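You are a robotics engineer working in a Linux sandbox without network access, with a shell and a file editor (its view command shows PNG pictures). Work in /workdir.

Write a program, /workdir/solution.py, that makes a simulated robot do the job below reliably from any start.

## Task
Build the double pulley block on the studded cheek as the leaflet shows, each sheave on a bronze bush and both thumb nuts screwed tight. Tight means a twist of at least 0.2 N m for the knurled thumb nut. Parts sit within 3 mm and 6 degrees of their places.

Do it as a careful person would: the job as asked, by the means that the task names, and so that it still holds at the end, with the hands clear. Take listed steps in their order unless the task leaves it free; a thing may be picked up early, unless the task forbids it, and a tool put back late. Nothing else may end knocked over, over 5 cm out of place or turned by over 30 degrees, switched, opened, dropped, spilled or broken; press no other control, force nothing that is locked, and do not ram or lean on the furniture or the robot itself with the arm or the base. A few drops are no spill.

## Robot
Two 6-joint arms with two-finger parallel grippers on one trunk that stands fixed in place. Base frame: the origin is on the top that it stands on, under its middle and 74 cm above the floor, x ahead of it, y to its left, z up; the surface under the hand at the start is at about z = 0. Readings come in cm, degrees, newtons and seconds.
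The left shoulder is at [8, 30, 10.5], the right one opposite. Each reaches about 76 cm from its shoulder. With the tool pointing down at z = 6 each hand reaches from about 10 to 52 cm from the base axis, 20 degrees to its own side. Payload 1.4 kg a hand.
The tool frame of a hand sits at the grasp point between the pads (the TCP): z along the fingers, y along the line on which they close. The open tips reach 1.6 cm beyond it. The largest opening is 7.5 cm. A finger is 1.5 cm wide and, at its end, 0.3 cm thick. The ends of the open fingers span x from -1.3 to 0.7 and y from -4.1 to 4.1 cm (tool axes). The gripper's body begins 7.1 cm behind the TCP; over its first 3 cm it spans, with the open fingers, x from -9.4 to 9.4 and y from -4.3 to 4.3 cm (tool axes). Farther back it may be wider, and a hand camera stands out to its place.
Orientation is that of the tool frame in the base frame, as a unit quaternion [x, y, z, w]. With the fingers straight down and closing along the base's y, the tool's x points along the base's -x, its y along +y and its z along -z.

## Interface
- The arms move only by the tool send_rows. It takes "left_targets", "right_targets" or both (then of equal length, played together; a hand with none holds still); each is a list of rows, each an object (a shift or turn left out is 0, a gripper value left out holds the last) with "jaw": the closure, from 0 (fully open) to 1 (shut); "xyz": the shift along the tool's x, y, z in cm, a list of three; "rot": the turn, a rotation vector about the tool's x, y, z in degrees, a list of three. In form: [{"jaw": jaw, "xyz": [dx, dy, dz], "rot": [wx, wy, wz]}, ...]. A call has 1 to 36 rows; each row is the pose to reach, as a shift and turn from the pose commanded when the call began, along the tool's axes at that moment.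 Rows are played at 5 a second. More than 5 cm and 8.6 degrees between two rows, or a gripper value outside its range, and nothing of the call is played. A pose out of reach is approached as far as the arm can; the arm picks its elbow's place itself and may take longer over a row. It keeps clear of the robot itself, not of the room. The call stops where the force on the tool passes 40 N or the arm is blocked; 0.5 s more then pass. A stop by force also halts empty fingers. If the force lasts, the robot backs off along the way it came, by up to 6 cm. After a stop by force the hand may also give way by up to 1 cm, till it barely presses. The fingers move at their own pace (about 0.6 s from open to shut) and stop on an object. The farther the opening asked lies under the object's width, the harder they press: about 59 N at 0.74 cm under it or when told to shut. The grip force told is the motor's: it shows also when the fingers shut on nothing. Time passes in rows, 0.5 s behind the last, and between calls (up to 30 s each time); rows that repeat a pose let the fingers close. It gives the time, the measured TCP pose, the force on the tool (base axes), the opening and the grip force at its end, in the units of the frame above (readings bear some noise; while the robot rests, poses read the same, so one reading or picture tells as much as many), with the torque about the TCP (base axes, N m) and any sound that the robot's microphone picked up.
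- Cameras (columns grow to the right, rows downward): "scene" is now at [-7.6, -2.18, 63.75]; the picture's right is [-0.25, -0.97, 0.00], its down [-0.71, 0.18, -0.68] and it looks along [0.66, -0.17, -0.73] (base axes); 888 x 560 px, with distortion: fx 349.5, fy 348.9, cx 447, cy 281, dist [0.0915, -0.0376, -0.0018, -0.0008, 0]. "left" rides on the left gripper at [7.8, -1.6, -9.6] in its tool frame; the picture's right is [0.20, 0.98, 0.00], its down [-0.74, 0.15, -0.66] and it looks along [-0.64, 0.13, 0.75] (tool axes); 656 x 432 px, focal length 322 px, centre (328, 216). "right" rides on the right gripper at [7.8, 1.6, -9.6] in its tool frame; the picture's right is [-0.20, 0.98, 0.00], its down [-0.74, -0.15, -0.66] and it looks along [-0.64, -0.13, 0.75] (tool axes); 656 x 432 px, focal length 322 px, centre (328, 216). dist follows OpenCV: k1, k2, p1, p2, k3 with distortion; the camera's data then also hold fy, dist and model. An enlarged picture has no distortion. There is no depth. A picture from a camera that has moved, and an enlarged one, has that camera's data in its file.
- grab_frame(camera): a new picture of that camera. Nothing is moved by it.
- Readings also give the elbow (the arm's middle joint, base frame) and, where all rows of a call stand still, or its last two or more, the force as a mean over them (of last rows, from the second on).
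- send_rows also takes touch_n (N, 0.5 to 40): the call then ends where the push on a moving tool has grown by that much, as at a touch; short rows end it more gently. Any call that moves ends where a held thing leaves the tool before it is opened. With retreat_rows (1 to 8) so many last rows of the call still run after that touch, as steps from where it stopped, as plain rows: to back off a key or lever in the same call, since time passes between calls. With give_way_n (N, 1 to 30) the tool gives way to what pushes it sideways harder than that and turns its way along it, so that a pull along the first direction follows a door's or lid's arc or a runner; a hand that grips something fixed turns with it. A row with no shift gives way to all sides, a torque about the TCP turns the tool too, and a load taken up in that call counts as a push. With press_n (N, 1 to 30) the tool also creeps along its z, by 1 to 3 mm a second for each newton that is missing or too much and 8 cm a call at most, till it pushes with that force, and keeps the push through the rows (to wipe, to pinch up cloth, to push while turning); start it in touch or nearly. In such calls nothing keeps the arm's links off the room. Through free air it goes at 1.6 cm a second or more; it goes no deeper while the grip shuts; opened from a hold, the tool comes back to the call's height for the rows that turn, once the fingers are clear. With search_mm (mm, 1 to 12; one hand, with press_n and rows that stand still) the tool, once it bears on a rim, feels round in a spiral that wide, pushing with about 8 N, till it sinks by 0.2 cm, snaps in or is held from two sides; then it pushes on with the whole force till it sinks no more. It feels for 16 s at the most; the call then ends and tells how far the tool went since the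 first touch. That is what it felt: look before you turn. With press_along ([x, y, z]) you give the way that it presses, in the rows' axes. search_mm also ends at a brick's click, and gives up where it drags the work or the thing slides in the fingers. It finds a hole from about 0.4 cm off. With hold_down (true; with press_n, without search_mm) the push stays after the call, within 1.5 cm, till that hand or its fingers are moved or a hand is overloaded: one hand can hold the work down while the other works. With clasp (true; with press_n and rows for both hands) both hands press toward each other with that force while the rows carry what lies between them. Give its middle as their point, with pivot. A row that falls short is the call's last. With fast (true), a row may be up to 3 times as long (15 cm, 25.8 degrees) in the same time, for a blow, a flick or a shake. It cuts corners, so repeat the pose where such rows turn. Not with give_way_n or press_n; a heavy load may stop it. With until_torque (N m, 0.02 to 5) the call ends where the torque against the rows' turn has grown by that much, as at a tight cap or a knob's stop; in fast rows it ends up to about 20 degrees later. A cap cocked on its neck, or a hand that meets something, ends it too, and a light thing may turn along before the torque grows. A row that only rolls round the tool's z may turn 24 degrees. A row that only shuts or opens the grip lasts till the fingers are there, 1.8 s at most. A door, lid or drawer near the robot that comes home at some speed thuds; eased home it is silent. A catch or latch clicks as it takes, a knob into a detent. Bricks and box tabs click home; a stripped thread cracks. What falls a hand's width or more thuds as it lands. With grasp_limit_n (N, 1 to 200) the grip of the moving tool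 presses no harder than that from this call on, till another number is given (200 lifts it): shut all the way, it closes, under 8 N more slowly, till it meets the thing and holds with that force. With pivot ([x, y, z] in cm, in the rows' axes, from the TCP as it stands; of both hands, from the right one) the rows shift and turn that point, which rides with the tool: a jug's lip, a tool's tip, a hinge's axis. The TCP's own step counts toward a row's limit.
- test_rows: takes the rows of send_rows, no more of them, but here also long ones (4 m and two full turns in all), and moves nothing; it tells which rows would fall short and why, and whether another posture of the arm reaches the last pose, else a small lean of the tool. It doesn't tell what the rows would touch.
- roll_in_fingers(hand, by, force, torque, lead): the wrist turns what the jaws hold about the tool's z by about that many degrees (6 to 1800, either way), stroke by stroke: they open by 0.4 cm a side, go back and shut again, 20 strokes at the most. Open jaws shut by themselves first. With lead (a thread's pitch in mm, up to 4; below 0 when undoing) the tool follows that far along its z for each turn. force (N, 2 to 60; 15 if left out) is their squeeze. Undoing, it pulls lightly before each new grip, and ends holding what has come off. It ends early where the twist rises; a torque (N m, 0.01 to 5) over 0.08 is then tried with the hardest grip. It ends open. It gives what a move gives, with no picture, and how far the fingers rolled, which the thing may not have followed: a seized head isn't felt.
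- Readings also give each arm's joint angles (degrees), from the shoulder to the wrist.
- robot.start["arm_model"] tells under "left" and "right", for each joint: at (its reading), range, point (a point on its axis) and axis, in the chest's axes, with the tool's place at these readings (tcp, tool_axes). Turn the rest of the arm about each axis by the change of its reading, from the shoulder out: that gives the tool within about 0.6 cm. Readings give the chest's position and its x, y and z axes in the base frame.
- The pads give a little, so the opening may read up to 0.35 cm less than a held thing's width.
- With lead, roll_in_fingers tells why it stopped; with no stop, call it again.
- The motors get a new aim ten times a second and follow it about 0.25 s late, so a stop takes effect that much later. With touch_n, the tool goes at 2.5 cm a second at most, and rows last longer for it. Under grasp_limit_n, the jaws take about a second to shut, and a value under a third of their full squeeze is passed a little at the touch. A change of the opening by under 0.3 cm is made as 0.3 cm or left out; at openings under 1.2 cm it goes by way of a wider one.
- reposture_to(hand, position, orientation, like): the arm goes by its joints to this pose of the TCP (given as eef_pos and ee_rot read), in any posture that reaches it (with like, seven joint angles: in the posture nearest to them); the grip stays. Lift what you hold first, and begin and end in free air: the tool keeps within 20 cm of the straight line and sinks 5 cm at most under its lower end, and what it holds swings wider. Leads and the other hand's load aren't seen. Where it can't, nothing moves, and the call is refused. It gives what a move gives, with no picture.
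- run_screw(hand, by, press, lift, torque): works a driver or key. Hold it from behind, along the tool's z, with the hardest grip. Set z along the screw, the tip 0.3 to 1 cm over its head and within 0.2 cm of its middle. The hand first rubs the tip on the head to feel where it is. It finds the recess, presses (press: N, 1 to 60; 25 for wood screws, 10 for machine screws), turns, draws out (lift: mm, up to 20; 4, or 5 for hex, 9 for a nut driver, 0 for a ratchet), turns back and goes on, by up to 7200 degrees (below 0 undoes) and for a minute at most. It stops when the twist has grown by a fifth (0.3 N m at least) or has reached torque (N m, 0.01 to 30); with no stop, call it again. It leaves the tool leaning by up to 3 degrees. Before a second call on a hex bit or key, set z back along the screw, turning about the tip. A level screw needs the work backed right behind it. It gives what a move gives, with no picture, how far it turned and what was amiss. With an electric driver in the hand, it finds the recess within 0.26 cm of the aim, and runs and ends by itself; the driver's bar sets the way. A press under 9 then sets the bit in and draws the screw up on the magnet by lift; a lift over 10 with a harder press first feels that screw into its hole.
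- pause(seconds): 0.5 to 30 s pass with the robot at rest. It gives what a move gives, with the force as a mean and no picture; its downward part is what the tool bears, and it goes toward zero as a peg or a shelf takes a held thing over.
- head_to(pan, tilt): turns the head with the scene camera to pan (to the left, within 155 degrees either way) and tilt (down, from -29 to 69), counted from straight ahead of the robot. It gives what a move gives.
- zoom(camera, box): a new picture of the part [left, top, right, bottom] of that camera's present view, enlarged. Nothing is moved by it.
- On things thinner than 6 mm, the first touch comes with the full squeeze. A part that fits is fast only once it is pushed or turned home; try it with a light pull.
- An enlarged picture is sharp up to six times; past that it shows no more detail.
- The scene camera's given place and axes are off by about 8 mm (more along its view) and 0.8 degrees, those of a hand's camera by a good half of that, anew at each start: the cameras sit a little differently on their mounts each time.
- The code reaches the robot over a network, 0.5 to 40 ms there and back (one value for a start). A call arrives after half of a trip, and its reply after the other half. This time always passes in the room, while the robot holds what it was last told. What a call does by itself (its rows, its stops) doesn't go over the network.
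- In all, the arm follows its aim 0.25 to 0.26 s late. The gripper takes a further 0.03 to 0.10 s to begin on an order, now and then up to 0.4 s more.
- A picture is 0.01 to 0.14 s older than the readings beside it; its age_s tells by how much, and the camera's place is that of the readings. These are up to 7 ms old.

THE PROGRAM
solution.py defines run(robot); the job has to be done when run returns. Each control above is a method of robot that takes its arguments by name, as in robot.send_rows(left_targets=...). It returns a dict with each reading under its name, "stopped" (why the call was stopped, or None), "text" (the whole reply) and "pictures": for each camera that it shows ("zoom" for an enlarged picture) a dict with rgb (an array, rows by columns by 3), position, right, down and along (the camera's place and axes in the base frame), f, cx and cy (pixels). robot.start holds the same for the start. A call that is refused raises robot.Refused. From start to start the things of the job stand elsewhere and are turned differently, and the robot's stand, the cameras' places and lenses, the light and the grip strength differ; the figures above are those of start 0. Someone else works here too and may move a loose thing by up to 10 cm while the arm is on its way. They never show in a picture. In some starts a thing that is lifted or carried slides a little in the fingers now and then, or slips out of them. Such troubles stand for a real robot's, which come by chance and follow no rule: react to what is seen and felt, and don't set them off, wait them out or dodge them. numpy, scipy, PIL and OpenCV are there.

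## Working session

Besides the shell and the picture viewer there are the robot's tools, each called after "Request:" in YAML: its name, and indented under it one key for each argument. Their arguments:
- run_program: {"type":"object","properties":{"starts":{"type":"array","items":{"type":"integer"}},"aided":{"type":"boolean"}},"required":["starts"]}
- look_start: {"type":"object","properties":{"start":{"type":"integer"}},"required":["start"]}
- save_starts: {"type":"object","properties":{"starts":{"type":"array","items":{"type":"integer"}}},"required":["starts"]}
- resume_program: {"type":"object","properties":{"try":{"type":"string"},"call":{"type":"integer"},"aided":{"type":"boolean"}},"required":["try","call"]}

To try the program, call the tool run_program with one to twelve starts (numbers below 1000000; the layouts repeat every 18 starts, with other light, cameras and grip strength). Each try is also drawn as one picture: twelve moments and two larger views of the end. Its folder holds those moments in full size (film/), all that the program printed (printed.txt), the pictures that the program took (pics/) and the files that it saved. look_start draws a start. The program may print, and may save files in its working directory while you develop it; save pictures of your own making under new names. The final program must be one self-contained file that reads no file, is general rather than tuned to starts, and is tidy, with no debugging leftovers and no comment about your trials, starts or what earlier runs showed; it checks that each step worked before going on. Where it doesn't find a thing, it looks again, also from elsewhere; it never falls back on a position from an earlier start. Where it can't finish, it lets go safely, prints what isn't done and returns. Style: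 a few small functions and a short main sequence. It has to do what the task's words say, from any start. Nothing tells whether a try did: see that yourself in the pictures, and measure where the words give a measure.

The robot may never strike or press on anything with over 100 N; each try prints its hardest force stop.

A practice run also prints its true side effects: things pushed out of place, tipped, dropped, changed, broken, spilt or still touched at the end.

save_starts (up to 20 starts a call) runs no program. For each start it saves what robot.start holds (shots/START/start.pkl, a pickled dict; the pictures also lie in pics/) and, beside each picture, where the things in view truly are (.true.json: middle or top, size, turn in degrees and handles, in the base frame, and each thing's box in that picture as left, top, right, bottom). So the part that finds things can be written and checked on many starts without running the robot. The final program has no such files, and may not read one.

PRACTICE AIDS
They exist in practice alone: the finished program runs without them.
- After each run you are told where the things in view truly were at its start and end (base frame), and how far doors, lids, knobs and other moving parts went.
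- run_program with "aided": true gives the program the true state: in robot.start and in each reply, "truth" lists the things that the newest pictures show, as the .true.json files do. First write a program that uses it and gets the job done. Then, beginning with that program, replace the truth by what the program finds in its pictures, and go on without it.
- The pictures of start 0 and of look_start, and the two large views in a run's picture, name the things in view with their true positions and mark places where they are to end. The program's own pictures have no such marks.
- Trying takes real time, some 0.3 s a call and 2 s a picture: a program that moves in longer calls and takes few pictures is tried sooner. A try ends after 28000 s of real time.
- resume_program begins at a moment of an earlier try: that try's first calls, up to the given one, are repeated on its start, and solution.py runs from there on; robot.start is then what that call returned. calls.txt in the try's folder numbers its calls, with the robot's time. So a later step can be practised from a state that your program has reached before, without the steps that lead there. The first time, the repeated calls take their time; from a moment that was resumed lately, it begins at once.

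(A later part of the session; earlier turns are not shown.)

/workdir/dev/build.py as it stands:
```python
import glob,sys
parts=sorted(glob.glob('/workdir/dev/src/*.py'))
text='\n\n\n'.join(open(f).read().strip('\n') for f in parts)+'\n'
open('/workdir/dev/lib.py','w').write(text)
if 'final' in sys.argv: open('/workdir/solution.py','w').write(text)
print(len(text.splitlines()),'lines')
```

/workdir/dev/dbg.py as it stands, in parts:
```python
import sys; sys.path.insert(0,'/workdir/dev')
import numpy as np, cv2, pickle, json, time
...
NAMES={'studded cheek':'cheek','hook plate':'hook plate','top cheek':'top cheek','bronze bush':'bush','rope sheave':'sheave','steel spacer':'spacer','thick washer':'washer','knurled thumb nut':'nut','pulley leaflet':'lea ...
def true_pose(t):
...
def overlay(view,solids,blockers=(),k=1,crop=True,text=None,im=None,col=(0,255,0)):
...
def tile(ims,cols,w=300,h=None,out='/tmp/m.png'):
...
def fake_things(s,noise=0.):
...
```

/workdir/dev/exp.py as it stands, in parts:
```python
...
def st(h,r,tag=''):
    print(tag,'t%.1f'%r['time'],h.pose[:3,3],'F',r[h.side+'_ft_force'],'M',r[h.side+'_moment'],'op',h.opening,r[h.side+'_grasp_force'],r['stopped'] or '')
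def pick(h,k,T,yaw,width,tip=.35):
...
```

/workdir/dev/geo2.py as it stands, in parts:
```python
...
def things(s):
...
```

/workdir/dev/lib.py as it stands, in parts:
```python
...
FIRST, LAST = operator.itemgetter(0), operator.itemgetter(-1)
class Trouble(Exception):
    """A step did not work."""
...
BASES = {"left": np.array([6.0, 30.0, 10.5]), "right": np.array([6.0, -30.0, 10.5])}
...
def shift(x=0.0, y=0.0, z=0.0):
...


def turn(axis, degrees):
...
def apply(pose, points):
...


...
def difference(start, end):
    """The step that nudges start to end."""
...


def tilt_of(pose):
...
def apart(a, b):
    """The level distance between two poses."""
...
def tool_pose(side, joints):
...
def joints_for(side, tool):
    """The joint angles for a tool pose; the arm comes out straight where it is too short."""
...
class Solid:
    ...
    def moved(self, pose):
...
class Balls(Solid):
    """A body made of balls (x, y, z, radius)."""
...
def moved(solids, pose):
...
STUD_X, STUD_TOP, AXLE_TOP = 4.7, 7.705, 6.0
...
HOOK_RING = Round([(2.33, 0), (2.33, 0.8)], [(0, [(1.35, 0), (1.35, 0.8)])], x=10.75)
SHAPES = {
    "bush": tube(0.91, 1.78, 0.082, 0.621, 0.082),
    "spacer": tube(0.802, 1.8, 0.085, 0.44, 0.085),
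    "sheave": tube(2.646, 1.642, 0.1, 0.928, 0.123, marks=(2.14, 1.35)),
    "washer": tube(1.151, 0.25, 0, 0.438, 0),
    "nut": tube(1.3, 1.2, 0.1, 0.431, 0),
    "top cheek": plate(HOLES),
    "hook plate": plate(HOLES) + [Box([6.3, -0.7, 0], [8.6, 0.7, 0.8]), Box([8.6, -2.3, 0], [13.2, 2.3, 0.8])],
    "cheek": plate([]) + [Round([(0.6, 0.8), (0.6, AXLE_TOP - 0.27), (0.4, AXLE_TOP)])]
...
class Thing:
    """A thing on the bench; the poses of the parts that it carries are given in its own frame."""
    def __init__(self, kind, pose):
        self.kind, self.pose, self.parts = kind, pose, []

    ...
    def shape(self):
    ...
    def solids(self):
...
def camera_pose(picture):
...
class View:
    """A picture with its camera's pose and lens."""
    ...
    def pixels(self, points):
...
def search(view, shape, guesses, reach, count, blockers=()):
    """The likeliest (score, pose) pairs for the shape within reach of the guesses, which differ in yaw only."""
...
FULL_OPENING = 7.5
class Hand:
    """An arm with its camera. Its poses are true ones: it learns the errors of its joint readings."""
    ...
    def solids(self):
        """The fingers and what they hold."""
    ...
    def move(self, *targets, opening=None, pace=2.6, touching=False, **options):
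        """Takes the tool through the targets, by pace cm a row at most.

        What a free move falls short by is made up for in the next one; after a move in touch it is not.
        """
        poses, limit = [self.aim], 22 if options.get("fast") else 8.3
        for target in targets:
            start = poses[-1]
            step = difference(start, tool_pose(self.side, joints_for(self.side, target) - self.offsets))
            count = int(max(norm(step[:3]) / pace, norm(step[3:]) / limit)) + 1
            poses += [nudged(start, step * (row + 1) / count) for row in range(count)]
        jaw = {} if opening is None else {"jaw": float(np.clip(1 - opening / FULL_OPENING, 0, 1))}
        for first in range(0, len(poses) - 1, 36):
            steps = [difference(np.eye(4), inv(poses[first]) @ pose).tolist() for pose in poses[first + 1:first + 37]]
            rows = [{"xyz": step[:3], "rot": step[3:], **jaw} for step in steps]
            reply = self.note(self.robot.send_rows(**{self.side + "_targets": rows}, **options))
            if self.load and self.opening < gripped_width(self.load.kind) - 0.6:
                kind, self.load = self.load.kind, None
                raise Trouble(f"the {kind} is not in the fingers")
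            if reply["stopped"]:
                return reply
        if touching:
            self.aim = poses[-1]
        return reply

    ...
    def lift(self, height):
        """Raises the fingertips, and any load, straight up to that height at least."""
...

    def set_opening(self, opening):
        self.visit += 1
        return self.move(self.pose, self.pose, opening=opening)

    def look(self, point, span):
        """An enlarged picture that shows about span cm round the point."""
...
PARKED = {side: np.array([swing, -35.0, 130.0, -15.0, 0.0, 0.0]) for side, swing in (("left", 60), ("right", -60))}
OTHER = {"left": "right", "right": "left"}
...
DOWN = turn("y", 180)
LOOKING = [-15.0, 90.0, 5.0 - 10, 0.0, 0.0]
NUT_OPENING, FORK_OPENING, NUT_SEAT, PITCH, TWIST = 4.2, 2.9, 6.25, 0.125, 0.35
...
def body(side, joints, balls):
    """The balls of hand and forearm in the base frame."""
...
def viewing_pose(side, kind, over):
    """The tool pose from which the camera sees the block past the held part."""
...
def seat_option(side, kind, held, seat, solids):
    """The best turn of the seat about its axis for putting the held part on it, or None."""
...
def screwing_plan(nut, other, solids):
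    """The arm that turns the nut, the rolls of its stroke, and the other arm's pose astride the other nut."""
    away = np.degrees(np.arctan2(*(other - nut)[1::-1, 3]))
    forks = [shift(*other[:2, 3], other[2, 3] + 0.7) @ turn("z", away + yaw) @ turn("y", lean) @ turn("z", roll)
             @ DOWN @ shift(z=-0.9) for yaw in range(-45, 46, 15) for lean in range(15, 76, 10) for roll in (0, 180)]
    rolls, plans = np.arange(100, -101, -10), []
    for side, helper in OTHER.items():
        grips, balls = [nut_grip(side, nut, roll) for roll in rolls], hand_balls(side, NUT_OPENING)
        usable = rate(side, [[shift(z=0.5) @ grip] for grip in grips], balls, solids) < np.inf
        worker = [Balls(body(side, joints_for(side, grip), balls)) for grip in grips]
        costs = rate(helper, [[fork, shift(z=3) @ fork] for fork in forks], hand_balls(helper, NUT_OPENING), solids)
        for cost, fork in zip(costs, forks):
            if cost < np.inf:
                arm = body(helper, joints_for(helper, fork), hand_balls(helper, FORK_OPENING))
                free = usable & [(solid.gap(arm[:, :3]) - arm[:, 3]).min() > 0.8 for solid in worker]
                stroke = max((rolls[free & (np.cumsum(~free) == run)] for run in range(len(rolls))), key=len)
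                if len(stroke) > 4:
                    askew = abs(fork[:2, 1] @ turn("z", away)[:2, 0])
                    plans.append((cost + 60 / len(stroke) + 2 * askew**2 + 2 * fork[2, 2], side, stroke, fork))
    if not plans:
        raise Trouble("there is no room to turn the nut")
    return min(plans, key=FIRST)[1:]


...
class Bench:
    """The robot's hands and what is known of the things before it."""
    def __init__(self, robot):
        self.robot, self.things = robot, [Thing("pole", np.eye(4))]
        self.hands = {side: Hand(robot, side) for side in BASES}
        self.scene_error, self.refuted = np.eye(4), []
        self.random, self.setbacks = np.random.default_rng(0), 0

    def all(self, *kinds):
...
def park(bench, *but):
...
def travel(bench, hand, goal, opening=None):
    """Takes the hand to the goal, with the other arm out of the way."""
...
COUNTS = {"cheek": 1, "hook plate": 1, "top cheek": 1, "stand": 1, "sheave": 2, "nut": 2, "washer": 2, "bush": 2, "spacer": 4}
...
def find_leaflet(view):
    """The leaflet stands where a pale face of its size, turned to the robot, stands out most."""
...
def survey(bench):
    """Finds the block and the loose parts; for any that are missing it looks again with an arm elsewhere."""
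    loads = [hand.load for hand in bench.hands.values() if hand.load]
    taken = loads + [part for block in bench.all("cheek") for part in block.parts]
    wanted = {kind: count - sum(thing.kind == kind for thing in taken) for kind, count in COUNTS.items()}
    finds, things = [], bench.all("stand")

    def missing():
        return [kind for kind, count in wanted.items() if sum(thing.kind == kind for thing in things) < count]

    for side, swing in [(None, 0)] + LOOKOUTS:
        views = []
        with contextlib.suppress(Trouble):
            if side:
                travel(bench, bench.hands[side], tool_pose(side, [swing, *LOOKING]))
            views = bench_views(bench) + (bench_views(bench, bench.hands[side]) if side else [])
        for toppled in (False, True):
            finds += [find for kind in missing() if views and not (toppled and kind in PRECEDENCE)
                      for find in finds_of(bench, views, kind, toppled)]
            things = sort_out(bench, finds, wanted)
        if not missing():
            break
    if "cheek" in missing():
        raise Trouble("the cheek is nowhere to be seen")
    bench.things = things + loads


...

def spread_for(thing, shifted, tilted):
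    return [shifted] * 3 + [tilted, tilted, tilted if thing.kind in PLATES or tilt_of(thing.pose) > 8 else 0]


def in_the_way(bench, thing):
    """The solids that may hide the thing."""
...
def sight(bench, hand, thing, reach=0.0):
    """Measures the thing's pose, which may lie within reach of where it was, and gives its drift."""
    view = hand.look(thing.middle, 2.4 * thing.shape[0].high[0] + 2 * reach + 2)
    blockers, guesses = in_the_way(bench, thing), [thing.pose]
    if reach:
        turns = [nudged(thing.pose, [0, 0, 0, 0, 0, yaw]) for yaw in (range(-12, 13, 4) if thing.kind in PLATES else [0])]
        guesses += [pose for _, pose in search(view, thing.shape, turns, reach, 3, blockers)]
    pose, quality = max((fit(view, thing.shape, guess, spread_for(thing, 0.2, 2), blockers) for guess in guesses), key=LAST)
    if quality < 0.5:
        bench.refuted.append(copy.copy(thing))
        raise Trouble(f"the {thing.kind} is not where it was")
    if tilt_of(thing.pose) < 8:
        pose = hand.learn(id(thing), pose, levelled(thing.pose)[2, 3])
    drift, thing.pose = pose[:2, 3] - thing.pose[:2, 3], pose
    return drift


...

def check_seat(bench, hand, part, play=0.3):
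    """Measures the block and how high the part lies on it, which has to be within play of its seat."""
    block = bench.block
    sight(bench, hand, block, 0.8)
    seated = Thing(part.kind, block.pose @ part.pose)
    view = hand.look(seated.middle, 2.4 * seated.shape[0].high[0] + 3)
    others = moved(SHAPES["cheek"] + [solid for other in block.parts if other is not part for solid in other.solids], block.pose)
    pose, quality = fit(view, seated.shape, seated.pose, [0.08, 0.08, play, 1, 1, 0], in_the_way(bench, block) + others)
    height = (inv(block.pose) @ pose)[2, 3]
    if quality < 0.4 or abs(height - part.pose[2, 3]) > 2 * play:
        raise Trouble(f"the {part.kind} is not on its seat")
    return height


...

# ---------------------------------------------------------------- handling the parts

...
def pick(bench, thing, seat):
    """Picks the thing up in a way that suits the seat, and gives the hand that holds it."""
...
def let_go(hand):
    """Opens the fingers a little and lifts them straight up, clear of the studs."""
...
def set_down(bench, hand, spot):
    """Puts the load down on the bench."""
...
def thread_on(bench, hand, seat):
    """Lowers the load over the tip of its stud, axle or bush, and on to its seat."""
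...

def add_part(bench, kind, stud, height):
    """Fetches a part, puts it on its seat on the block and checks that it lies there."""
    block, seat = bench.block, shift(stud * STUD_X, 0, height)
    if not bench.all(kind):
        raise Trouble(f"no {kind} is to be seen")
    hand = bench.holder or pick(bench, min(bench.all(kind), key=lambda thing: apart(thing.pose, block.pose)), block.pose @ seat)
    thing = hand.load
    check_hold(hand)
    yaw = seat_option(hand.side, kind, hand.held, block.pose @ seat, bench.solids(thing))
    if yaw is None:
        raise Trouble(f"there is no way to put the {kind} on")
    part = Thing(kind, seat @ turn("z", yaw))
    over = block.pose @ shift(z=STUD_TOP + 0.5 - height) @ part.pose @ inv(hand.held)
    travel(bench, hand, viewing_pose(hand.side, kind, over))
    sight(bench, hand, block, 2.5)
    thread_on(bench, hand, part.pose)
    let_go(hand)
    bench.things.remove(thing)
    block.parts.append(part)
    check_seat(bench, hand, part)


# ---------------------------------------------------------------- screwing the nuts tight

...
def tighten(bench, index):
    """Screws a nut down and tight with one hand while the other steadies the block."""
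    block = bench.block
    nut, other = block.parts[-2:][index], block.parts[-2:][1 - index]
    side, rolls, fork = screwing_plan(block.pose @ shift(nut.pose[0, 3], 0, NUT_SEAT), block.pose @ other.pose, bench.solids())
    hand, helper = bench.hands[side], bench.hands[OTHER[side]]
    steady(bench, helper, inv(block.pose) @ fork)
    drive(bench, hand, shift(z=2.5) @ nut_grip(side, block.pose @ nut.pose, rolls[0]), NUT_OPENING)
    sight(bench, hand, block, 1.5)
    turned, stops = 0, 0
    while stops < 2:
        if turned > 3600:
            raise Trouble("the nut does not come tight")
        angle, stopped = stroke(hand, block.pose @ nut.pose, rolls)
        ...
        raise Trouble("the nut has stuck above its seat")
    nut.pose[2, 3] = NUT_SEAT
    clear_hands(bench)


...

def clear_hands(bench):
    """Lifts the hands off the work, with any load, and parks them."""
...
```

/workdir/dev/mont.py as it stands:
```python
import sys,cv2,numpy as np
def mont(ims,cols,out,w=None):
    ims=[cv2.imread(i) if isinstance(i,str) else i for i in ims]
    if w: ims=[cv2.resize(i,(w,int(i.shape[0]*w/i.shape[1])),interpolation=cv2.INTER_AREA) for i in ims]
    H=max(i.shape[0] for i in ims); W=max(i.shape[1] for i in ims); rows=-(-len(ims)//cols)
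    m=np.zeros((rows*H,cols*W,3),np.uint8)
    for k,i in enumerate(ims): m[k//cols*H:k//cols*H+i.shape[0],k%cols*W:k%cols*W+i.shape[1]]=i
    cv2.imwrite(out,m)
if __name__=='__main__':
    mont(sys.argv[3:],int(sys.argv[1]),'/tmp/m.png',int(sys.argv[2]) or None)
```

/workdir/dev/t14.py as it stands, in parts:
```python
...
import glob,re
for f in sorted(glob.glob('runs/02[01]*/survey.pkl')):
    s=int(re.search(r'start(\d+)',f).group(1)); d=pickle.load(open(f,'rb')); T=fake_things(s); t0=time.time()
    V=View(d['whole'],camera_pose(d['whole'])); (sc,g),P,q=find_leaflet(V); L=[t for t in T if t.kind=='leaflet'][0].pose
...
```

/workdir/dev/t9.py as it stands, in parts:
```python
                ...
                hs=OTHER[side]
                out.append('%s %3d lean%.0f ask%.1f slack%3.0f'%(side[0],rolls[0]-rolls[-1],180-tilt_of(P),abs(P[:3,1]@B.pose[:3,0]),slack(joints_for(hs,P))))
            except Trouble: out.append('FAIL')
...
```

```bash
cd /workdir; python3 - <<'E'
def sub(p,a,b):
    s=open(p).read(); assert s.count(a)==1,(p,a,s.count(a)); open(p,'w').write(s.replace(a,b))
P='dev/src/50_plan.py'; J='dev/src/70_job.py'; S='dev/src/60_survey.py'; H='dev/src/40_hand.py'
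sub(P,'LOOKING = [-15.0, 90.0, 5.0 - 10, 0.0, 0.0]','LOOKING = [-5.0, 95.0, -5.0, 0.0, 0.0]')
sub(P,'''        worker = [Balls(body(side, joints_for(side, grip), balls)) for grip in grips]
''','''        worker = [Balls(np.vstack([body(side, joints_for(side, shift(z=z) @ grip), balls) for z in (0, 3)])) for grip in grips]
''')
sub('dev/src/20_shapes.py','self.kind, self.pose, self.parts = kind, pose, []','self.kind, self.pose, self.parts, self.lost = kind, pose, [], False')
sub(H,'''                kind, self.load = self.load.kind, None
                raise Trouble(f"the {kind} is not in the fingers")''','''                thing, self.load = self.load, None
                thing.lost = True
                raise Trouble(f"the {thing.kind} is not in the fingers")''')
sub(S,'''        self.scene_error, self.refuted = np.eye(4), []
        self.random, self.setbacks = np.random.default_rng(0), 0
''','''        self.scene_error, self.refuted, self.pending, self.setbacks = np.eye(4), [], None, 0
''')
sub(S,'''    finds, things = [], bench.all("stand")
''','''    finds, things = [], bench.all("stand")
    earlier = [(0, thing.kind, thing.pose, thing.pose[:3, 3] + [0, 0, 99]) for thing in bench.things
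               if thing.kind in wanted and thing not in loads and (thing.kind == "cheek" or not thing.lost)]
''')
sub(S,'things = sort_out(bench, finds, wanted)','things = sort_out(bench, finds + earlier, wanted)')
sub(J,'''        bench.refuted.append(copy.copy(thing))
''','''        thing.lost = True
        bench.refuted.append(copy.copy(thing))
''')
s=open(J).read()
i=s.index('def check_seat'); j=s.index('# ---------------------------------------------------------------- handling')
s=s[:i]+'''def check_seat(bench, hand, part):
    """Measures the block and how high the part lies on it, which has to be about as high as its seat."""
    block, play = bench.block, 0.3 if part.kind == "nut" else 0.15
    sight(bench, hand, block, 1.5)
    seated = Thing(part.kind, block.pose @ part.pose)
    view = hand.look(seated.middle, 2.4 * seated.shape[0].high[0] + 3)
    others = moved(SHAPES["cheek"] + [solid for other in block.parts if other is not part for solid in other.solids], block.pose)
    pose, quality = fit(view, seated.shape, seated.pose, [0.08, 0.08, play, 1, 1, 0], in_the_way(bench, block) + others)
    height = (inv(block.pose) @ pose)[2, 3]
    if quality < 0.4 or abs(height - part.pose[2, 3]) > 2.3 * play:
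        raise Trouble(f"the {part.kind} is not on its seat")
    return height


def visit_block(bench, hand, number):
    """Takes the hand to one of the postures from which it sees the block."""
    roll, lean, ahead, aside = VIEWPOINTS[number % len(VIEWPOINTS)]
    x, y, _ = bench.block.pose[:3, 3]
    swing = np.degrees(np.arctan2(y - BASES[hand.side][1], x - BASES[hand.side][0]))
    travel(bench, hand, shift(x, y, 11.5) @ turn("z", swing + roll) @ turn("y", -lean) @ DOWN @ shift(ahead, aside), FULL_OPENING)


def calibrate(bench):
    """Looks at the cheek from several postures, which shows the errors of each arm's joint readings."""
    for hand in bench.hands.values():
        hand.visit, misses = hand.visit + 1, 0
        for number in range(len(VIEWPOINTS)):
            try:
                visit_block(bench, hand, number)
                sight(bench, hand, bench.block, 2.0)
            except Trouble:
                misses += 1
                if misses > 2:
                    raise


'''+s[j:]
s=s.replace('''def spread_for(''','''VIEWPOINTS = [(0, 0, 1, -5), (0, 0, 1, 5), (60, 0, 2, 0), (0, 20, 3, 0), (-60, 0, 2, 0)]


def spread_for(''',1)
i=s.index('def add_part'); j=s.index('# ---------------------------------------------------------------- screwing')
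s=s[:i]+'''def put_on(bench, hand, seat):
    """Carries the load to the block and leaves it on its seat."""
    thing, block = hand.load, bench.block
    check_hold(hand)
    yaw = seat_option(hand.side, thing.kind, hand.held, block.pose @ seat, bench.solids(thing))
    if yaw is None:
        raise Trouble(f"there is no way to put the {thing.kind} on")
    seat = seat @ turn("z", yaw)
    over = block.pose @ shift(z=STUD_TOP + 0.5 - seat[2, 3]) @ seat @ inv(hand.held)
    travel(bench, hand, viewing_pose(hand.side, thing.kind, over))
    sight(bench, hand, block, 2.5)
    bench.pending = Thing(thing.kind, seat)
    thread_on(bench, hand, seat)
    let_go(hand)
    bench.things.remove(thing)


def confirm(bench, hand):
    """Counts the pending part as part of the block, if the hand's camera sees it on its seat."""
    part = bench.pending
    bench.block.parts.append(part)
    try:
        height = check_seat(bench, hand, part)
    except Trouble:
        bench.block.parts.remove(part)
        raise
    bench.pending = None
    if part.kind == "nut":
        part.pose[2, 3] = height


def add_part(bench, kind, seat):
    """Fetches a part and puts it on its seat, unless an earlier attempt has left it there."""
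    block, hand = bench.block, bench.holder
    if bench.pending and not hand:
        looker = list(bench.hands.values())[bench.setbacks % 2]
        try:
            visit_block(bench, looker, bench.setbacks)
            return confirm(bench, looker)
        except Trouble:
            if sum(thing.kind == kind for thing in bench.things + block.parts) < COUNTS[kind]:
                raise
    if not bench.all(kind):
        raise Trouble(f"no {kind} is to be seen")
    hand = hand or pick(bench, min(bench.all(kind), key=lambda thing: apart(thing.pose, block.pose)), block.pose @ seat)
    put_on(bench, hand, seat)
    confirm(bench, hand)


'''+s[j:]
i=s.index('def clear_hands')
s=s[:i]+'''STACK = [("bush", 0, 0.8), ("sheave", 0, 0.8), ("spacer", 1, 0.8), ("spacer", -1, 0.8), ("hook plate", 0, 2.6),
         ("bush", 0, 3.4), ("sheave", 0, 3.4), ("spacer", 1, 3.4), ("spacer", -1, 3.4), ("top cheek", 0, 5.2),
         ("washer", 1, 6.0), ("washer", -1, 6.0), ("nut", 1, 7.0), ("nut", -1, 7.0)]
STEPS = [("finding the parts", survey), ("placing the cheek", move_cheek), ("measuring the cheek", calibrate)]
STEPS += [(f"putting on a {kind}", functools.partial(add_part, kind=kind, seat=shift(stud * STUD_X, 0, height)))
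          for kind, stud, height in STACK]
STEPS += [("tightening a nut", functools.partial(tighten, index=index)) for index in (0, 1)]


def make_room(bench):
    """Draws the arms in and swings them aside, and turns the head to the bench."""
    for hand in bench.hands.values():
        corners = [hand.joints, PARKED[hand.side] * [0, 1, 1, 1, 1, 1], PARKED[hand.side]]
        hand.move(*[tool_pose(hand.side, joints) for a, b in zip(corners, corners[1:]) for joints in np.linspace(a, b, 6)[1:]])
    bench.robot.head_to(pan=bench.robot.start["head pan, tilt"][0], tilt=54)


def clear_hands(bench, put_back):
    """Lifts the hands off the work and parks them. A load is kept, or put back where it was."""
    for hand in sorted(bench.hands.values(), key=lambda hand: hand.pose[2, 2]):
        if not hand.load and hand.opening < NUT_OPENING - 0.3:
            hand.set_opening(hand.opening + 1.2)
        hand.lift(STUD_TOP + 1.4)
        if hand.load and put_back:
            set_down(bench, hand, hand.load.pose)
        park(bench, bench.hands[OTHER[hand.side]])


def attempt(bench, step):
    """Tries the step until it works; after each setback it looks over the bench anew."""
    for bench.setbacks in range(6):
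        try:
            if bench.setbacks:
                clear_hands(bench, put_back=bench.setbacks % 2 == 0)
                survey(bench)
            step(bench)
            return True
        except (Trouble, bench.robot.Refused) as trouble:
            print("Setback:", trouble)
    return False


def run(robot):
    bench = Bench(robot)
    make_room(bench)
    left = list(itertools.dropwhile(lambda step: attempt(bench, step[1]), STEPS))
    with contextlib.suppress(Trouble, robot.Refused):
        clear_hands(bench, put_back=True)
    print("Not done: " + ", ".join(name for name, _ in left) if left else "The block is built and both nuts are tight.")
'''
s=s.replace('''    nut.pose[2, 3] = NUT_SEAT
    clear_hands(bench)
''','''    nut.pose[2, 3] = NUT_SEAT
    clear_hands(bench, put_back=False)
''')
open(J,'w').write(s)
E
python3 dev/build.py
cat > dev/harness.py <<'E'
"""dev harness: logs to log.txt, saves overlays, checkpoints"""
import os; os.environ['OMP_NUM_THREADS']='1'; os.environ['OPENBLAS_NUM_THREADS']='1'
import sys; sys.path.insert(0,'/workdir/dev')
import lib, dbg, re, traceback, inspect
from dbg import *
cv2.setNumThreads(1)
class S: n=0; t=0.; t0=time.time(); truth={}; k=0; last=None; q=0; r=None
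RUN='runs' in os.getcwd()
LOG=open('log.txt','w',buffering=1) if RUN else sys.stdout
def log(*a): print('[%d %.0f]'%(S.n,S.t),*a,file=LOG)
class Rob:
    def __init__(s,r): s.r=r; s.start=r.start; s.Refused=r.Refused
    def __getattr__(s,name):
        f=getattr(s.r,name)
        def call(**k):
            r=f(**k); S.n+=1; S.t=r.get('time',S.t); S.last=r
            if name=='send_rows': S.r=r
            if r.get('stopped'): log('STOPPED',name,r['stopped'][:150])
            for l in r['text'].split('\n'):
                if re.search('sound|heard|click|thud|crack',l): log('SOUND',l[:150])
            return r
        return call
def caller(n=2): return sys._getframe(n).f_code.co_name
def truth_near(kind,P):
    tr=[t for t in (S.last or {}).get('truth',[]) if NAMES.get(t['name'])==kind]
    return min((true_pose(t) for t in tr),key=lambda T:apart(T,P),default=None)
def patch():
    fit0=lib.fit
    def fit(view,shape,pose,spread,blockers=(),*a,**k):
        F,q=fit0(view,shape,pose,spread,blockers,*a,**k); best=getattr(view,'best',-1)
        if q>best and RUN and len(blockers):
            view.best=q; S.q=q
            try:
                im=overlay(view,moved(shape,F),blockers,crop=False,text='%d q%.2f'%(S.n,q)); cv2.imwrite('d%04d.jpg'%S.n,im,[1,80])
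            except Exception as e: pass
        return F,q
    lib.fit=fit
    sight0=lib.sight
    def sight(bench,hand,thing,*a,**k):
        P=thing.pose; S.q=0
        try: return sight0(bench,hand,thing,*a,**k)
        finally:
            tr=truth_near(thing.kind,thing.pose)
            log(' see',hand.side[0],thing.kind,'q%.2f'%S.q,difference(P,thing.pose),'z%.2f tilt%.1f'%(thing.pose[2,3],tilt_of(thing.pose)),'' if tr is None else 'true%s'%(tr[:2,3]-thing.pose[:2,3]))
    lib.sight=sight
    hold0=lib.check_hold
    def check_hold(hand,*a,**k):
        P=hand.held; S.q=0
        try: return hold0(hand,*a,**k)
        finally: log(' hold',hand.load.kind,'q%.2f'%S.q,difference(P,hand.held),'op',hand.opening)
    lib.check_hold=check_hold
    seat0=lib.check_seat
    def check_seat(bench,hand,part):
        h=-1
        try: h=seat0(bench,hand,part); return h
        finally: log(' seat',part.kind,'q%.2f'%S.q,'dz %.2f'%(h-part.pose[2,3]))
    lib.check_seat=check_seat
    f0=lib.Hand.move
    def move(self,*poses,**k):
        try: return f0(self,*poses,**k)
        finally:
            r=S.r; log('   mv',self.side[0],len(poses),self.pose[:3,3],'miss',difference(poses[-1],self.pose),'F',r[self.side+'_ft_force'],'Mz',r[self.side+'_moment'][2],'op',self.opening,caller(2) if caller(2) not in('set_opening',) else caller(3))
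    lib.Hand.move=move
    g0=lib.choose_grasp
    def choose_grasp(bench,thing,seat):
        h,G=g0(bench,thing,seat); log(' grasp',thing.kind,h.side,thing.pose[:3,3],'tilt%.0f lean%.0f'%(tilt_of(thing.pose),180-tilt_of(G))); return h,G
    lib.choose_grasp=choose_grasp
    p0=lib.screwing_plan
    def screwing_plan(*a):
        side,rolls,F=p0(*a); log(' plan',side,rolls[0],rolls[-1],'lean%.0f'%(180-tilt_of(F)),joints_for(OTHER[side],F).round()); return side,rolls,F
    lib.screwing_plan=screwing_plan
    st0=lib.stroke
    def stroke(*a):
        o=st0(*a); log(' stroke %.0f'%o[0],o[1:], 'z%.2f'%a[1][2,3]); return o
    lib.stroke=stroke
    so0=lib.sort_out
    def sort_out(bench,finds,wanted):
        T=so0(bench,finds,wanted)
        def merit(t): return max([f[0] for f in finds if f[1]==t.kind and apart(f[2],t.pose)<2],default=0)
        log(' SORT',' '.join('%s(%.0f,%.0f,%.1f%s)%.0f'%(t.kind[:2],*t.pose[:3,3],' T%.0f'%tilt_of(t.pose) if tilt_of(t.pose)>8 else '',100*merit(t)) for t in T[1:])); return T
    lib.sort_out=sort_out
    a0=lib.attempt
    def attempt(bench,step):
        i=[s[1] for s in lib.STEPS].index(step); checkpoint(bench,str(i)); log('STEP',i,lib.STEPS[i][0]); return a0(bench,step)
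    lib.attempt=attempt
    def pr(*a):
        if a[0]=='Setback:':
            tb=traceback.extract_tb(a[1].__traceback__); log('SETBACK',a[1],'<',' '.join(f.name for f in tb if 'lib' in f.filename))
        else: log('PRINT',*a)
        print('[%d]'%S.n,*a)
    lib.print=pr
def checkpoint(bench,tag):
    r=bench.robot; bench.robot=None
    for h in bench.hands.values(): h.robot=None
    pickle.dump((bench,S.n),open('cp_%s.pkl'%tag,'wb')); bench.robot=r
    for h in bench.hands.values(): h.robot=r
    log('CHECKPOINT',tag,'real %.0f cpu %.0f'%(time.time()-S.t0,time.process_time()),*[h.offsets.round(1) for h in bench.hands.values()])
def restore(f,robot):
    bench,S.n=pickle.load(open(f,'rb')); bench.robot=robot
    for h in bench.hands.values(): h.robot=robot
    return bench
def go_on(B,first,last=99):
    try:
        for name,step in lib.STEPS[first:last]:
            if not lib.attempt(B,step): break
        checkpoint(B,'end'); lib.clear_hands(B,True)
    except Exception: log(traceback.format_exc()); print('failed',traceback.format_exc()[-300:])
def full(robot):
    patch()
    try: lib.run(Rob(robot))
    except Exception: log(traceback.format_exc()); print('failed',traceback.format_exc()[-300:])
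def start_no(): return int(re.search(r'start(\d+)',os.getcwd()).group(1))
E
cat > dev/t17.py <<'E'
# offline survey on saved pictures
from harness import *
import glob
patch()
class FH:
    load=None; solids=[]
for f in sorted(glob.glob('runs/02[01]*/survey.pkl')):
    s=int(re.search(r'start(\d+)',f).group(1)); d=pickle.load(open(f,'rb')); T=fake_things(s); t0=time.time()
    B=Bench.__new__(Bench); B.things=[Thing('pole',np.eye(4))]; B.hands={'left':FH()}; B.refuted=[]; B.scene_error=np.eye(4)
    B.things.append(find_leaflet(View(d['whole'],camera_pose(d['whole']))))
    lib.bench_views=lambda *a:[(c*[1,1,0],View(p,camera_pose(p))) for c,p in d['tiles']]
    lib.LOOKOUTS=[]; lib.survey(B); out=[]
    for t in T:
        n=min(B.all(t.kind),key=lambda o:apart(o.pose,t.pose),default=None)
        if n is None or apart(n.pose,t.pose)>3.5: out.append(t.kind+':MISS'); continue
        e=difference(t.pose,n.pose); out.append('%s%.1f,%.1f'%(t.kind[:2],*e[:2])+(' z%.1f'%e[2] if abs(e[2])>.2 else '')+(' r%s'%e[3:].round() if norm(e[3:5])>5 or t.kind in('hook plate','leaflet') else ''))
    print(s,' | '.join(out),'%.0fs'%(time.time()-t0),flush=True)
E
OMP_NUM_THREADS=1 python3 dev/t17.py
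```

```text
1330 lines
[0 0]  SORT le(52,-43,0.0)0 ch(4,-51,0.0)109 to(36,-60,1.8)148 st(42,-35,0.0)78 nu(35,-46,0.0)142 sh(55,-12,0.0)134 bu(41,-20,0.0)120 wa(42,-38,2.2)120 bu(15,-14,0.0)116 sp(22,-20,0.0)115 sp(17,-18,0.0)112 sp(34,-10,0.0)107 sp(43,3,0.0)105
[0 0]  SORT le(52,-43,0.0)0 ch(4,-51,0.0)109 to(36,-60,1.8)148 st(42,-35,0.0)78 wa(51,-50,0.8 T45)156 wa(51,-52,0.8 T45)150 nu(35,-46,0.0)142 sh(55,-12,0.0)134 bu(41,-20,0.0)120 bu(15,-14,0.0)116 sp(22,-20,0.0)115 sp(17,-18,0.0)112 sp(34,-10,0.0)107 sh(19,-62,2.6 T92)106 sp(43,3,0.0)105 nu(43,-38,0.8)98
14 bu1.1,-0.2 | bu0.8,-0.2 | hook plate:MISS | rack:MISS | nut:MISS | nu0.9,0.1 | le1.3,-0.3 r[0. 0. 1.] | sheave:MISS | sh1.0,-0.3 | sp1.0,-0.1 | sp1.0,-0.1 | sp0.8,-0.3 | sp0.8,-0.4 | ch1.1,0.5 | washer:MISS | washer:MISS | to0.8,0.4 | st0.9,-0.0 | po0.0,0.0 61s
[0 0]  SORT le(59,-6,0.0)0 ho(56,-38,1.8)112 ra(56,-38,0.0)0 to(63,-32,1.8)155 st(48,-10,0.0)84 sh(13,15,0.0)139 nu(37,-16,0.0)138 nu(63,-22,0.0)138 sh(47,-26,0.0)136 bu(29,-37,0.0)134 bu(32,-23,0.0)129 wa(50,-12,2.2)123 sp(25,-10,0.0)119 sp(17,-5,0.0)118
[0 0]  SORT le(59,-6,0.0)0 ho(56,-38,1.8)112 ra(56,-38,0.0)0 to(63,-32,1.8)155 st(48,-10,0.0)84 sh(13,15,0.0)139 nu(37,-16,0.0)138 nu(63,-22,0.0)138 sh(47,-26,0.0)136 bu(29,-37,0.0)134 bu(32,-23,0.0)129 wa(50,-12,2.2)123 wa(49,-34,0.8 T44)123 sp(25,-10,0.0)119 sp(17,-5,0.0)118 sp(34,-60,0.8 T89)95Traceback (most recent call last):
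  File "/workdir/dev/t17.py", line 12, in <module>
    lib.LOOKOUTS=[]; lib.survey(B); out=[]
                     ~~~~~~~~~~^^^
  File "/workdir/dev/lib.py", line 998, in survey
    raise Trouble("the cheek is nowhere to be seen")
lib.Trouble: the cheek is nowhere to be seen
```

```bash
cd /workdir; cat > dev/ed.py <<'E'
def sub(p,a,b,n=1):
    p='/workdir/dev/src/'+{'0':'00_head','1':'10_poses','2':'20_shapes','3':'30_vision','4':'40_hand','5':'50_plan','6':'60_survey','7':'70_job'}[str(p)]+'.py'
    s=open(p).read(); assert s.count(a)==n,(p,a,s.count(a)); open(p,'w').write(s.replace(a,b))
E
PYTHONPATH=dev:$PYTHONPATH python3 - <<'E'
from ed import sub
sub(6,'''    hands = [solid for hand in bench.hands.values() for solid in hand.solids]
''','''    hands = [solid for hand in bench.hands.values() for solid in hand.solids] + SHAPES["pole"][:2]
''')
sub(6,'hands + [solid for other in things for solid in other.solids]','hands + [solid for other in things if other.kind != "pole" for solid in other.solids]')
sub(6,'''        found = search(view, shape, [shift(x, y) @ shift(*middle) @ pose for pose in turns], 10 / count + 0.2, 3)
''','''        ray = (middle + [x, y, 0] - view.eye) / norm(middle + [x, y, 0] - view.eye)
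            poses = [shift(x, y) @ shift(*middle) @ pose for pose in turns if abs(pose[:3, 2] @ ray) > 0.3]
            found = search(view, shape, poses, 10 / count + 0.2, 3) if poses else []
''')
sub(6,'''        if merit > (0.68 if kind == "stand" else 0.95):
            yield merit, kind, pose, view.eye''','''        merit -= 0.1 * toppled
        if merit > (0.68 if kind == "stand" else 0.95):
            yield merit, kind, pose, view.eye''')
sub(6,'''        if (sum(other.kind == kind for other in things) < wanted[kind]
''','''        propped = kind != "washer" or tilt_of(thing.pose) < 8 or thing.pose[2, 3] > 1.2
        if (propped and sum(other.kind == kind for other in things) < wanted[kind]
''')
E
python3 dev/build.py; OMP_NUM_THREADS=1 python3 dev/t17.py
```

```text
1334 lines
[0 0]  SORT le(52,-43,0.0)0 ch(4,-51,0.0)109 to(36,-60,1.8)148 st(42,-35,0.0)78 nu(35,-46,0.0)142 sh(55,-12,0.0)134 bu(41,-20,0.0)120 wa(42,-38,2.2)120 bu(15,-14,0.0)116 sp(22,-20,0.0)115 sp(17,-18,0.0)112 sp(34,-10,0.0)107 sp(43,3,0.0)105
[0 0]  SORT le(52,-43,0.0)0 ch(4,-51,0.0)109 to(36,-60,1.8)148 st(42,-35,0.0)78 nu(35,-46,0.0)142 sh(55,-12,0.0)134 bu(41,-20,0.0)120 wa(42,-38,2.2)120 bu(15,-14,0.0)116 sp(22,-20,0.0)115 sp(17,-18,0.0)112 sp(34,-10,0.0)107 sp(43,3,0.0)105
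14 bu1.1,-0.2 | bu0.8,-0.2 | hook plate:MISS | rack:MISS | nut:MISS | nu0.9,0.1 | le1.3,-0.3 r[0. 0. 1.] | sheave:MISS | sh1.0,-0.3 | sp1.0,-0.1 | sp1.0,-0.1 | sp0.8,-0.3 | sp0.8,-0.4 | ch1.1,0.5 | wa0.8,0.0 | washer:MISS | to0.8,0.4 | st0.9,-0.0 | po0.0,0.0 73s
[0 0]  SORT le(59,-6,0.0)0 ch(23,3,0.0)111 ho(56,-38,1.8)112 ra(56,-38,0.0)0 to(63,-32,1.8)155 st(48,-10,0.0)84 sh(13,15,0.0)139 nu(37,-16,0.0)138 nu(63,-22,0.0)138 sh(47,-26,0.0)136 bu(29,-37,0.0)134 bu(32,-23,0.0)129 sp(9,-3,0.0)126 wa(50,-12,2.2)123 wa(46,-7,2.2)123 sp(25,-10,0.0)119 sp(17,-5,0.0)118 sp(32,-6,0.0)118
[0 0]  SORT le(59,-6,0.0)0 ch(23,3,0.0)111 ho(56,-38,1.8)112 ra(56,-38,0.0)0 to(63,-32,1.8)155 st(48,-10,0.0)84 sh(13,15,0.0)139 nu(37,-16,0.0)138 nu(63,-22,0.0)138 sh(47,-26,0.0)136 bu(29,-37,0.0)134 bu(32,-23,0.0)129 sp(9,-3,0.0)126 wa(50,-12,2.2)123 wa(46,-7,2.2)123 sp(25,-10,0.0)119 sp(17,-5,0.0)118 sp(32,-6,0.0)118
19 bu1.0,-0.5 | bu1.0,-0.3 | ho1.6,-0.6 r[ 0.  0. -0.] | ra1.6,-0.6 | nu1.1,-0.2 | nu1.7,-0.3 | le2.9,0.9 r[ 0.  0. -2.] | sh0.4,0.1 | sh1.3,-0.4 | sp0.5,-0.0 | sp0.6,-0.1 | sp0.7,-0.1 | sp0.8,-0.1 | ch0.6,0.0 | wa1.1,-0.0 | wa1.3,-0.0 | to1.8,-0.5 | st1.0,-0.2 | po0.0,0.0 58s
[0 0]  SORT le(58,-1,0.0)0 ch(28,-3,0.0)127 to(66,-30,1.8)155 st(51,-8,0.0)84 nu(51,-27,0.0)141 nu(23,-23,0.0)138 sh(33,9,0.0)136 sh(49,-19,0.0)135 wa(54,-10,2.2)128 bu(41,-15,0.0)127 sp(36,-28,0.0)126 wa(50,-7,0.8)122 sp(45,-3,0.0)122 bu(9,-0,0.0)120 sp(20,5,0.0)119 sp(51,-2,0.0)113
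[0 0]  SORT le(58,-1,0.0)0 ch(28,-3,0.0)127 to(66,-30,1.8)155 st(51,-8,0.0)84 nu(51,-27,0.0)141 nu(23,-23,0.0)138 sh(33,9,0.0)136 sh(49,-19,0.0)135 wa(54,-10,2.2)128 bu(41,-15,0.0)127 sp(36,-28,0.0)126 wa(50,-7,0.8)122 sp(45,-3,0.0)122 bu(9,-0,0.0)120 sp(20,5,0.0)119 sp(51,-2,0.0)113
20 bu0.3,-1.4 | bu0.9,-1.7 | hook plate:MISS | rack:MISS | nu0.5,-1.8 | nu1.2,-1.9 | le2.0,-1.0 r[ 0.  0. -0.] | sh0.6,-1.4 | sh1.0,-1.7 | sp0.4,-1.5 | sp0.8,-1.9 | sp0.8,-1.5 | sp0.9,-1.5 | ch0.5,-1.4 | wa0.9,-1.5 | wa1.0,-1.6 | to1.6,-2.0 | st1.0,-1.5 | po0.0,0.0 52s
[0 0]  SORT le(56,1,0.0)0 ch(24,-3,0.0)109 to(39,-25,1.8)151 st(45,-0,0.0)75 nu(39,-4,0.0)146 nu(48,-11,0.0)143 sh(37,4,0.0)139 sh(16,30,0.0)138 bu(27,16,0.0)126 sp(26,-11,0.0)126 wa(46,1,0.8)125 sp(19,12,0.0)125 bu(56,27,0.0)124 wa(45,-3,2.2)124 sp(22,37,0.0)120 sp(14,-12,0.0)118
[0 0]  SORT le(56,1,0.0)0 ch(24,-3,0.0)109 to(39,-25,1.8)151 st(45,-0,0.0)75 nu(39,-4,0.0)146 nu(48,-11,0.0)143 sh(37,4,0.0)139 sh(16,30,0.0)138 bu(27,16,0.0)126 sp(26,-11,0.0)126 wa(46,1,0.8)125 sp(19,12,0.0)125 bu(56,27,0.0)124 wa(45,-3,2.2)124 sp(22,37,0.0)120 sp(14,-12,0.0)118
21 bu-1.3,-0.2 | bu-1.8,-0.6 | hook plate:MISS | rack:MISS | nu-1.5,-0.2 | nu-1.6,-0.1 | le-0.9,0.0 r[ 0.  0. -2.] | sh-1.2,-0.3 | sh-1.4,-0.2 | sp-1.2,-0.2 | sp-1.2,-0.2 | sp-1.2,-0.3 | sp-1.3,-0.2 | ch-1.2,-0.2 | wa-1.5,-0.2 | wa-1.5,-0.2 | to-1.4,-0.1 | st-1.5,-0.2 | po0.0,0.0 59s
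[0 0]  SORT le(60,-1,0.0)0 ch(43,-25,0.0)117 ho(58,-35,1.8)145 ra(58,-35,0.0)0 to(65,-30,1.8)160 st(52,-7,0.0)88 nu(53,-46,0.0)146 sh(24,15,0.0)141 sh(16,1,0.0)137 nu(33,-10,0.0)136 bu(52,-18,0.0)132 bu(36,-16,0.0)131 wa(54,-9,2.2)126 sp(42,-13,0.0)123 sp(15,21,0.0)122 sp(40,-9,0.0)118 sp(39,-2,0.0)113
[0 0]  SORT le(60,-1,0.0)0 ch(43,-25,0.0)117 ho(58,-35,1.8)145 ra(58,-35,0.0)0 to(65,-30,1.8)160 st(52,-7,0.0)88 nu(53,-46,0.0)146 sh(24,15,0.0)141 sh(16,1,0.0)137 nu(33,-10,0.0)136 bu(52,-18,0.0)132 bu(36,-16,0.0)131 wa(54,-9,2.2)126 sp(42,-13,0.0)123 sp(15,21,0.0)122 sp(40,-9,0.0)118 sp(39,-2,0.0)113
26 bu1.0,-0.7 | bu1.2,-0.9 | ho1.0,-1.1 r[ 0.  0. -1.] | ra1.0,-1.1 | nu1.0,-0.6 | nu0.9,-1.1 | le2.6,-0.6 r[ 0.  0. -0.] | sh1.0,-0.3 | sh1.2,-0.4 | sp1.2,-0.4 | sp1.2,-0.7 | sp1.0,-0.7 | sp1.1,-0.8 | ch0.9,-0.9 | wa1.3,-0.9 | to1.3,-1.2 | wa-2.0,2.5 z0.7 r[18. 42. 44.] | stand:MISS | po0.0,0.0 65s
[0 0]  SORT le(53,-9,0.0)0 ch(35,-44,0.0)133 to(54,-46,1.8)143 st(47,-18,0.0)90 nu(46,-26,0.0)141 nu(72,-32,0.0)139 sh(12,2,0.0)134 sh(30,-29,0.0)134 wa(49,-20,2.2)127 bu(33,-9,0.0)126 bu(23,-3,0.0)123 sp(21,-21,0.0)122 sp(46,-9,0.0)119 sp(37,-14,0.0)117 sp(32,-4,0.0)115 wa(47,-17,0.8)104
[0 0]  SORT le(53,-9,0.0)0 ch(35,-44,0.0)133 to(54,-46,1.8)143 st(47,-18,0.0)90 nu(46,-26,0.0)141 nu(72,-32,0.0)139 sh(12,2,0.0)134 sh(30,-29,0.0)134 wa(49,-20,2.2)127 bu(33,-9,0.0)126 bu(23,-3,0.0)123 sp(21,-21,0.0)122 sp(46,-9,0.0)119 sp(37,-14,0.0)117 sp(32,-4,0.0)115 wa(47,-17,0.8)104
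27 bu0.2,-1.9 | bu0.0,-1.9 | hook plate:MISS | rack:MISS | nu0.2,-1.6 | nu-0.1,-1.5 | le1.0,-1.2 r[ 0.  0. -0.] | sh0.4,-2.1 | sh0.4,-1.7 | sp0.4,-1.7 | sp-0.0,-1.9 | sp-0.0,-1.8 | sp-0.1,-1.8 | ch0.5,-1.7 | wa-0.1,-1.6 | wa0.0,-1.7 | top cheek:MISS | st-0.0,-1.8 | po0.0,0.0 69s
[0 0]  SORT le(52,8,0.0)0 ch(37,-36,0.0)116 to(57,-19,1.8)156 st(43,3,0.0)83 nu(31,4,0.0)145 sh(32,-8,0.0)132 nu(16,-15,0.0)132 sh(11,0,0.0)130 wa(41,5,2.2)130 sp(6,5,0.0)128 sp(4,14,0.0)128 bu(24,-7,0.0)127 bu(32,13,0.0)125 wa(45,0,2.2)125 sp(22,1,0.0)119 sp(21,14,0.0)116
[0 0]  SORT le(52,8,0.0)0 ch(37,-36,0.0)116 to(57,-19,1.8)156 st(43,3,0.0)83 nu(31,4,0.0)145 sh(32,-8,0.0)132 nu(16,-15,0.0)132 sh(11,0,0.0)130 wa(41,5,2.2)130 sp(6,5,0.0)128 sp(4,14,0.0)128 bu(24,-7,0.0)127 bu(32,13,0.0)125 wa(45,0,2.2)125 sp(22,1,0.0)119 sp(21,14,0.0)116
35 bu-0.3,1.4 | bu-0.3,1.5 | hook plate:MISS | rack:MISS | nu-0.4,1.3 | nu-0.3,1.5 | le0.6,2.1 r[ 0.  0. -0.] | sh-0.4,1.4 | sh-0.4,1.4 | sp-0.5,1.4 | sp-0.5,1.4 | sp-0.4,1.5 | sp-0.4,1.3 | ch-0.4,1.5 | wa-0.3,1.5 | wa-0.3,1.5 | to-0.5,1.5 | st-0.5,1.4 | po0.0,0.0 57s
```

```bash
cd /workdir; cat > dev/t18.py <<'E'
from dbg import *
import glob,re
ims=[]; ims2=[]
for f in sorted(glob.glob('runs/02[01]*/survey.pkl')):
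    s=int(re.search(r'start(\d+)',f).group(1)); d=pickle.load(open(f,'rb')); T=fake_things(s)
    for kind in ('hook plate','stand'):
        P=[t for t in T if t.kind==kind][0].pose
        if kind=='stand' and s in (14,26): P=shift(*{14:(42,-35),26:(52,-7)}[s])
        elif kind=='stand' or s==14: continue
        c,p=min(d['tiles'],key=lambda t:norm(t[0][:2]-apply(P,[3*(kind!='stand'),0,0])[:2])); V=View(p,camera_pose(p))
        if kind=='stand':
            u=V.pixels(P[:3,3]).astype(int); ims.append(V.rgb[max(u[1]-80,0):u[1]+60,max(u[0]-110,0):u[0]+110,::-1].copy()); continue
        g=max(search(V,SHAPES['top cheek'],[P],3,1),key=FIRST)[1]; F,q=fit(V,SHAPES['top cheek'],g,[.2,.2,.3,1,1,3])
        out=[fit(V,[HOOK_RING],F@turn('z',e),[.08]*3+[.5]*3,rounds=0)[1] for e in (0,180)]+[fit(V,[HOOK_RING],F@turn('z',e),[.1]*3+[.5,.5,1],rounds=1)[1] for e in (0,180)]
        print(s,q,np.round(out,2)); ims.append(overlay(V,moved(SHAPES['top cheek']+[HOOK_RING],F),k=2))
tile(ims,4,400,300)
E
OMP_NUM_THREADS=1 python3 dev/t18.py
```

```text
19 0.8119499683380127 [0.34 0.25 0.27 0.27]
20 0.8513634204864502 [0.29 0.31 0.28 0.27]
21 0.7946758270263672 [0.33 0.26 0.37 0.21]
26 0.8484256863594055 [0.35 0.29 0.34 0.3 ]
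27 0.8402207493782043 [0.34 0.23 0.36 0.19]
35 0.8422423601150513 [0.33 0.2  0.35 0.25]
```

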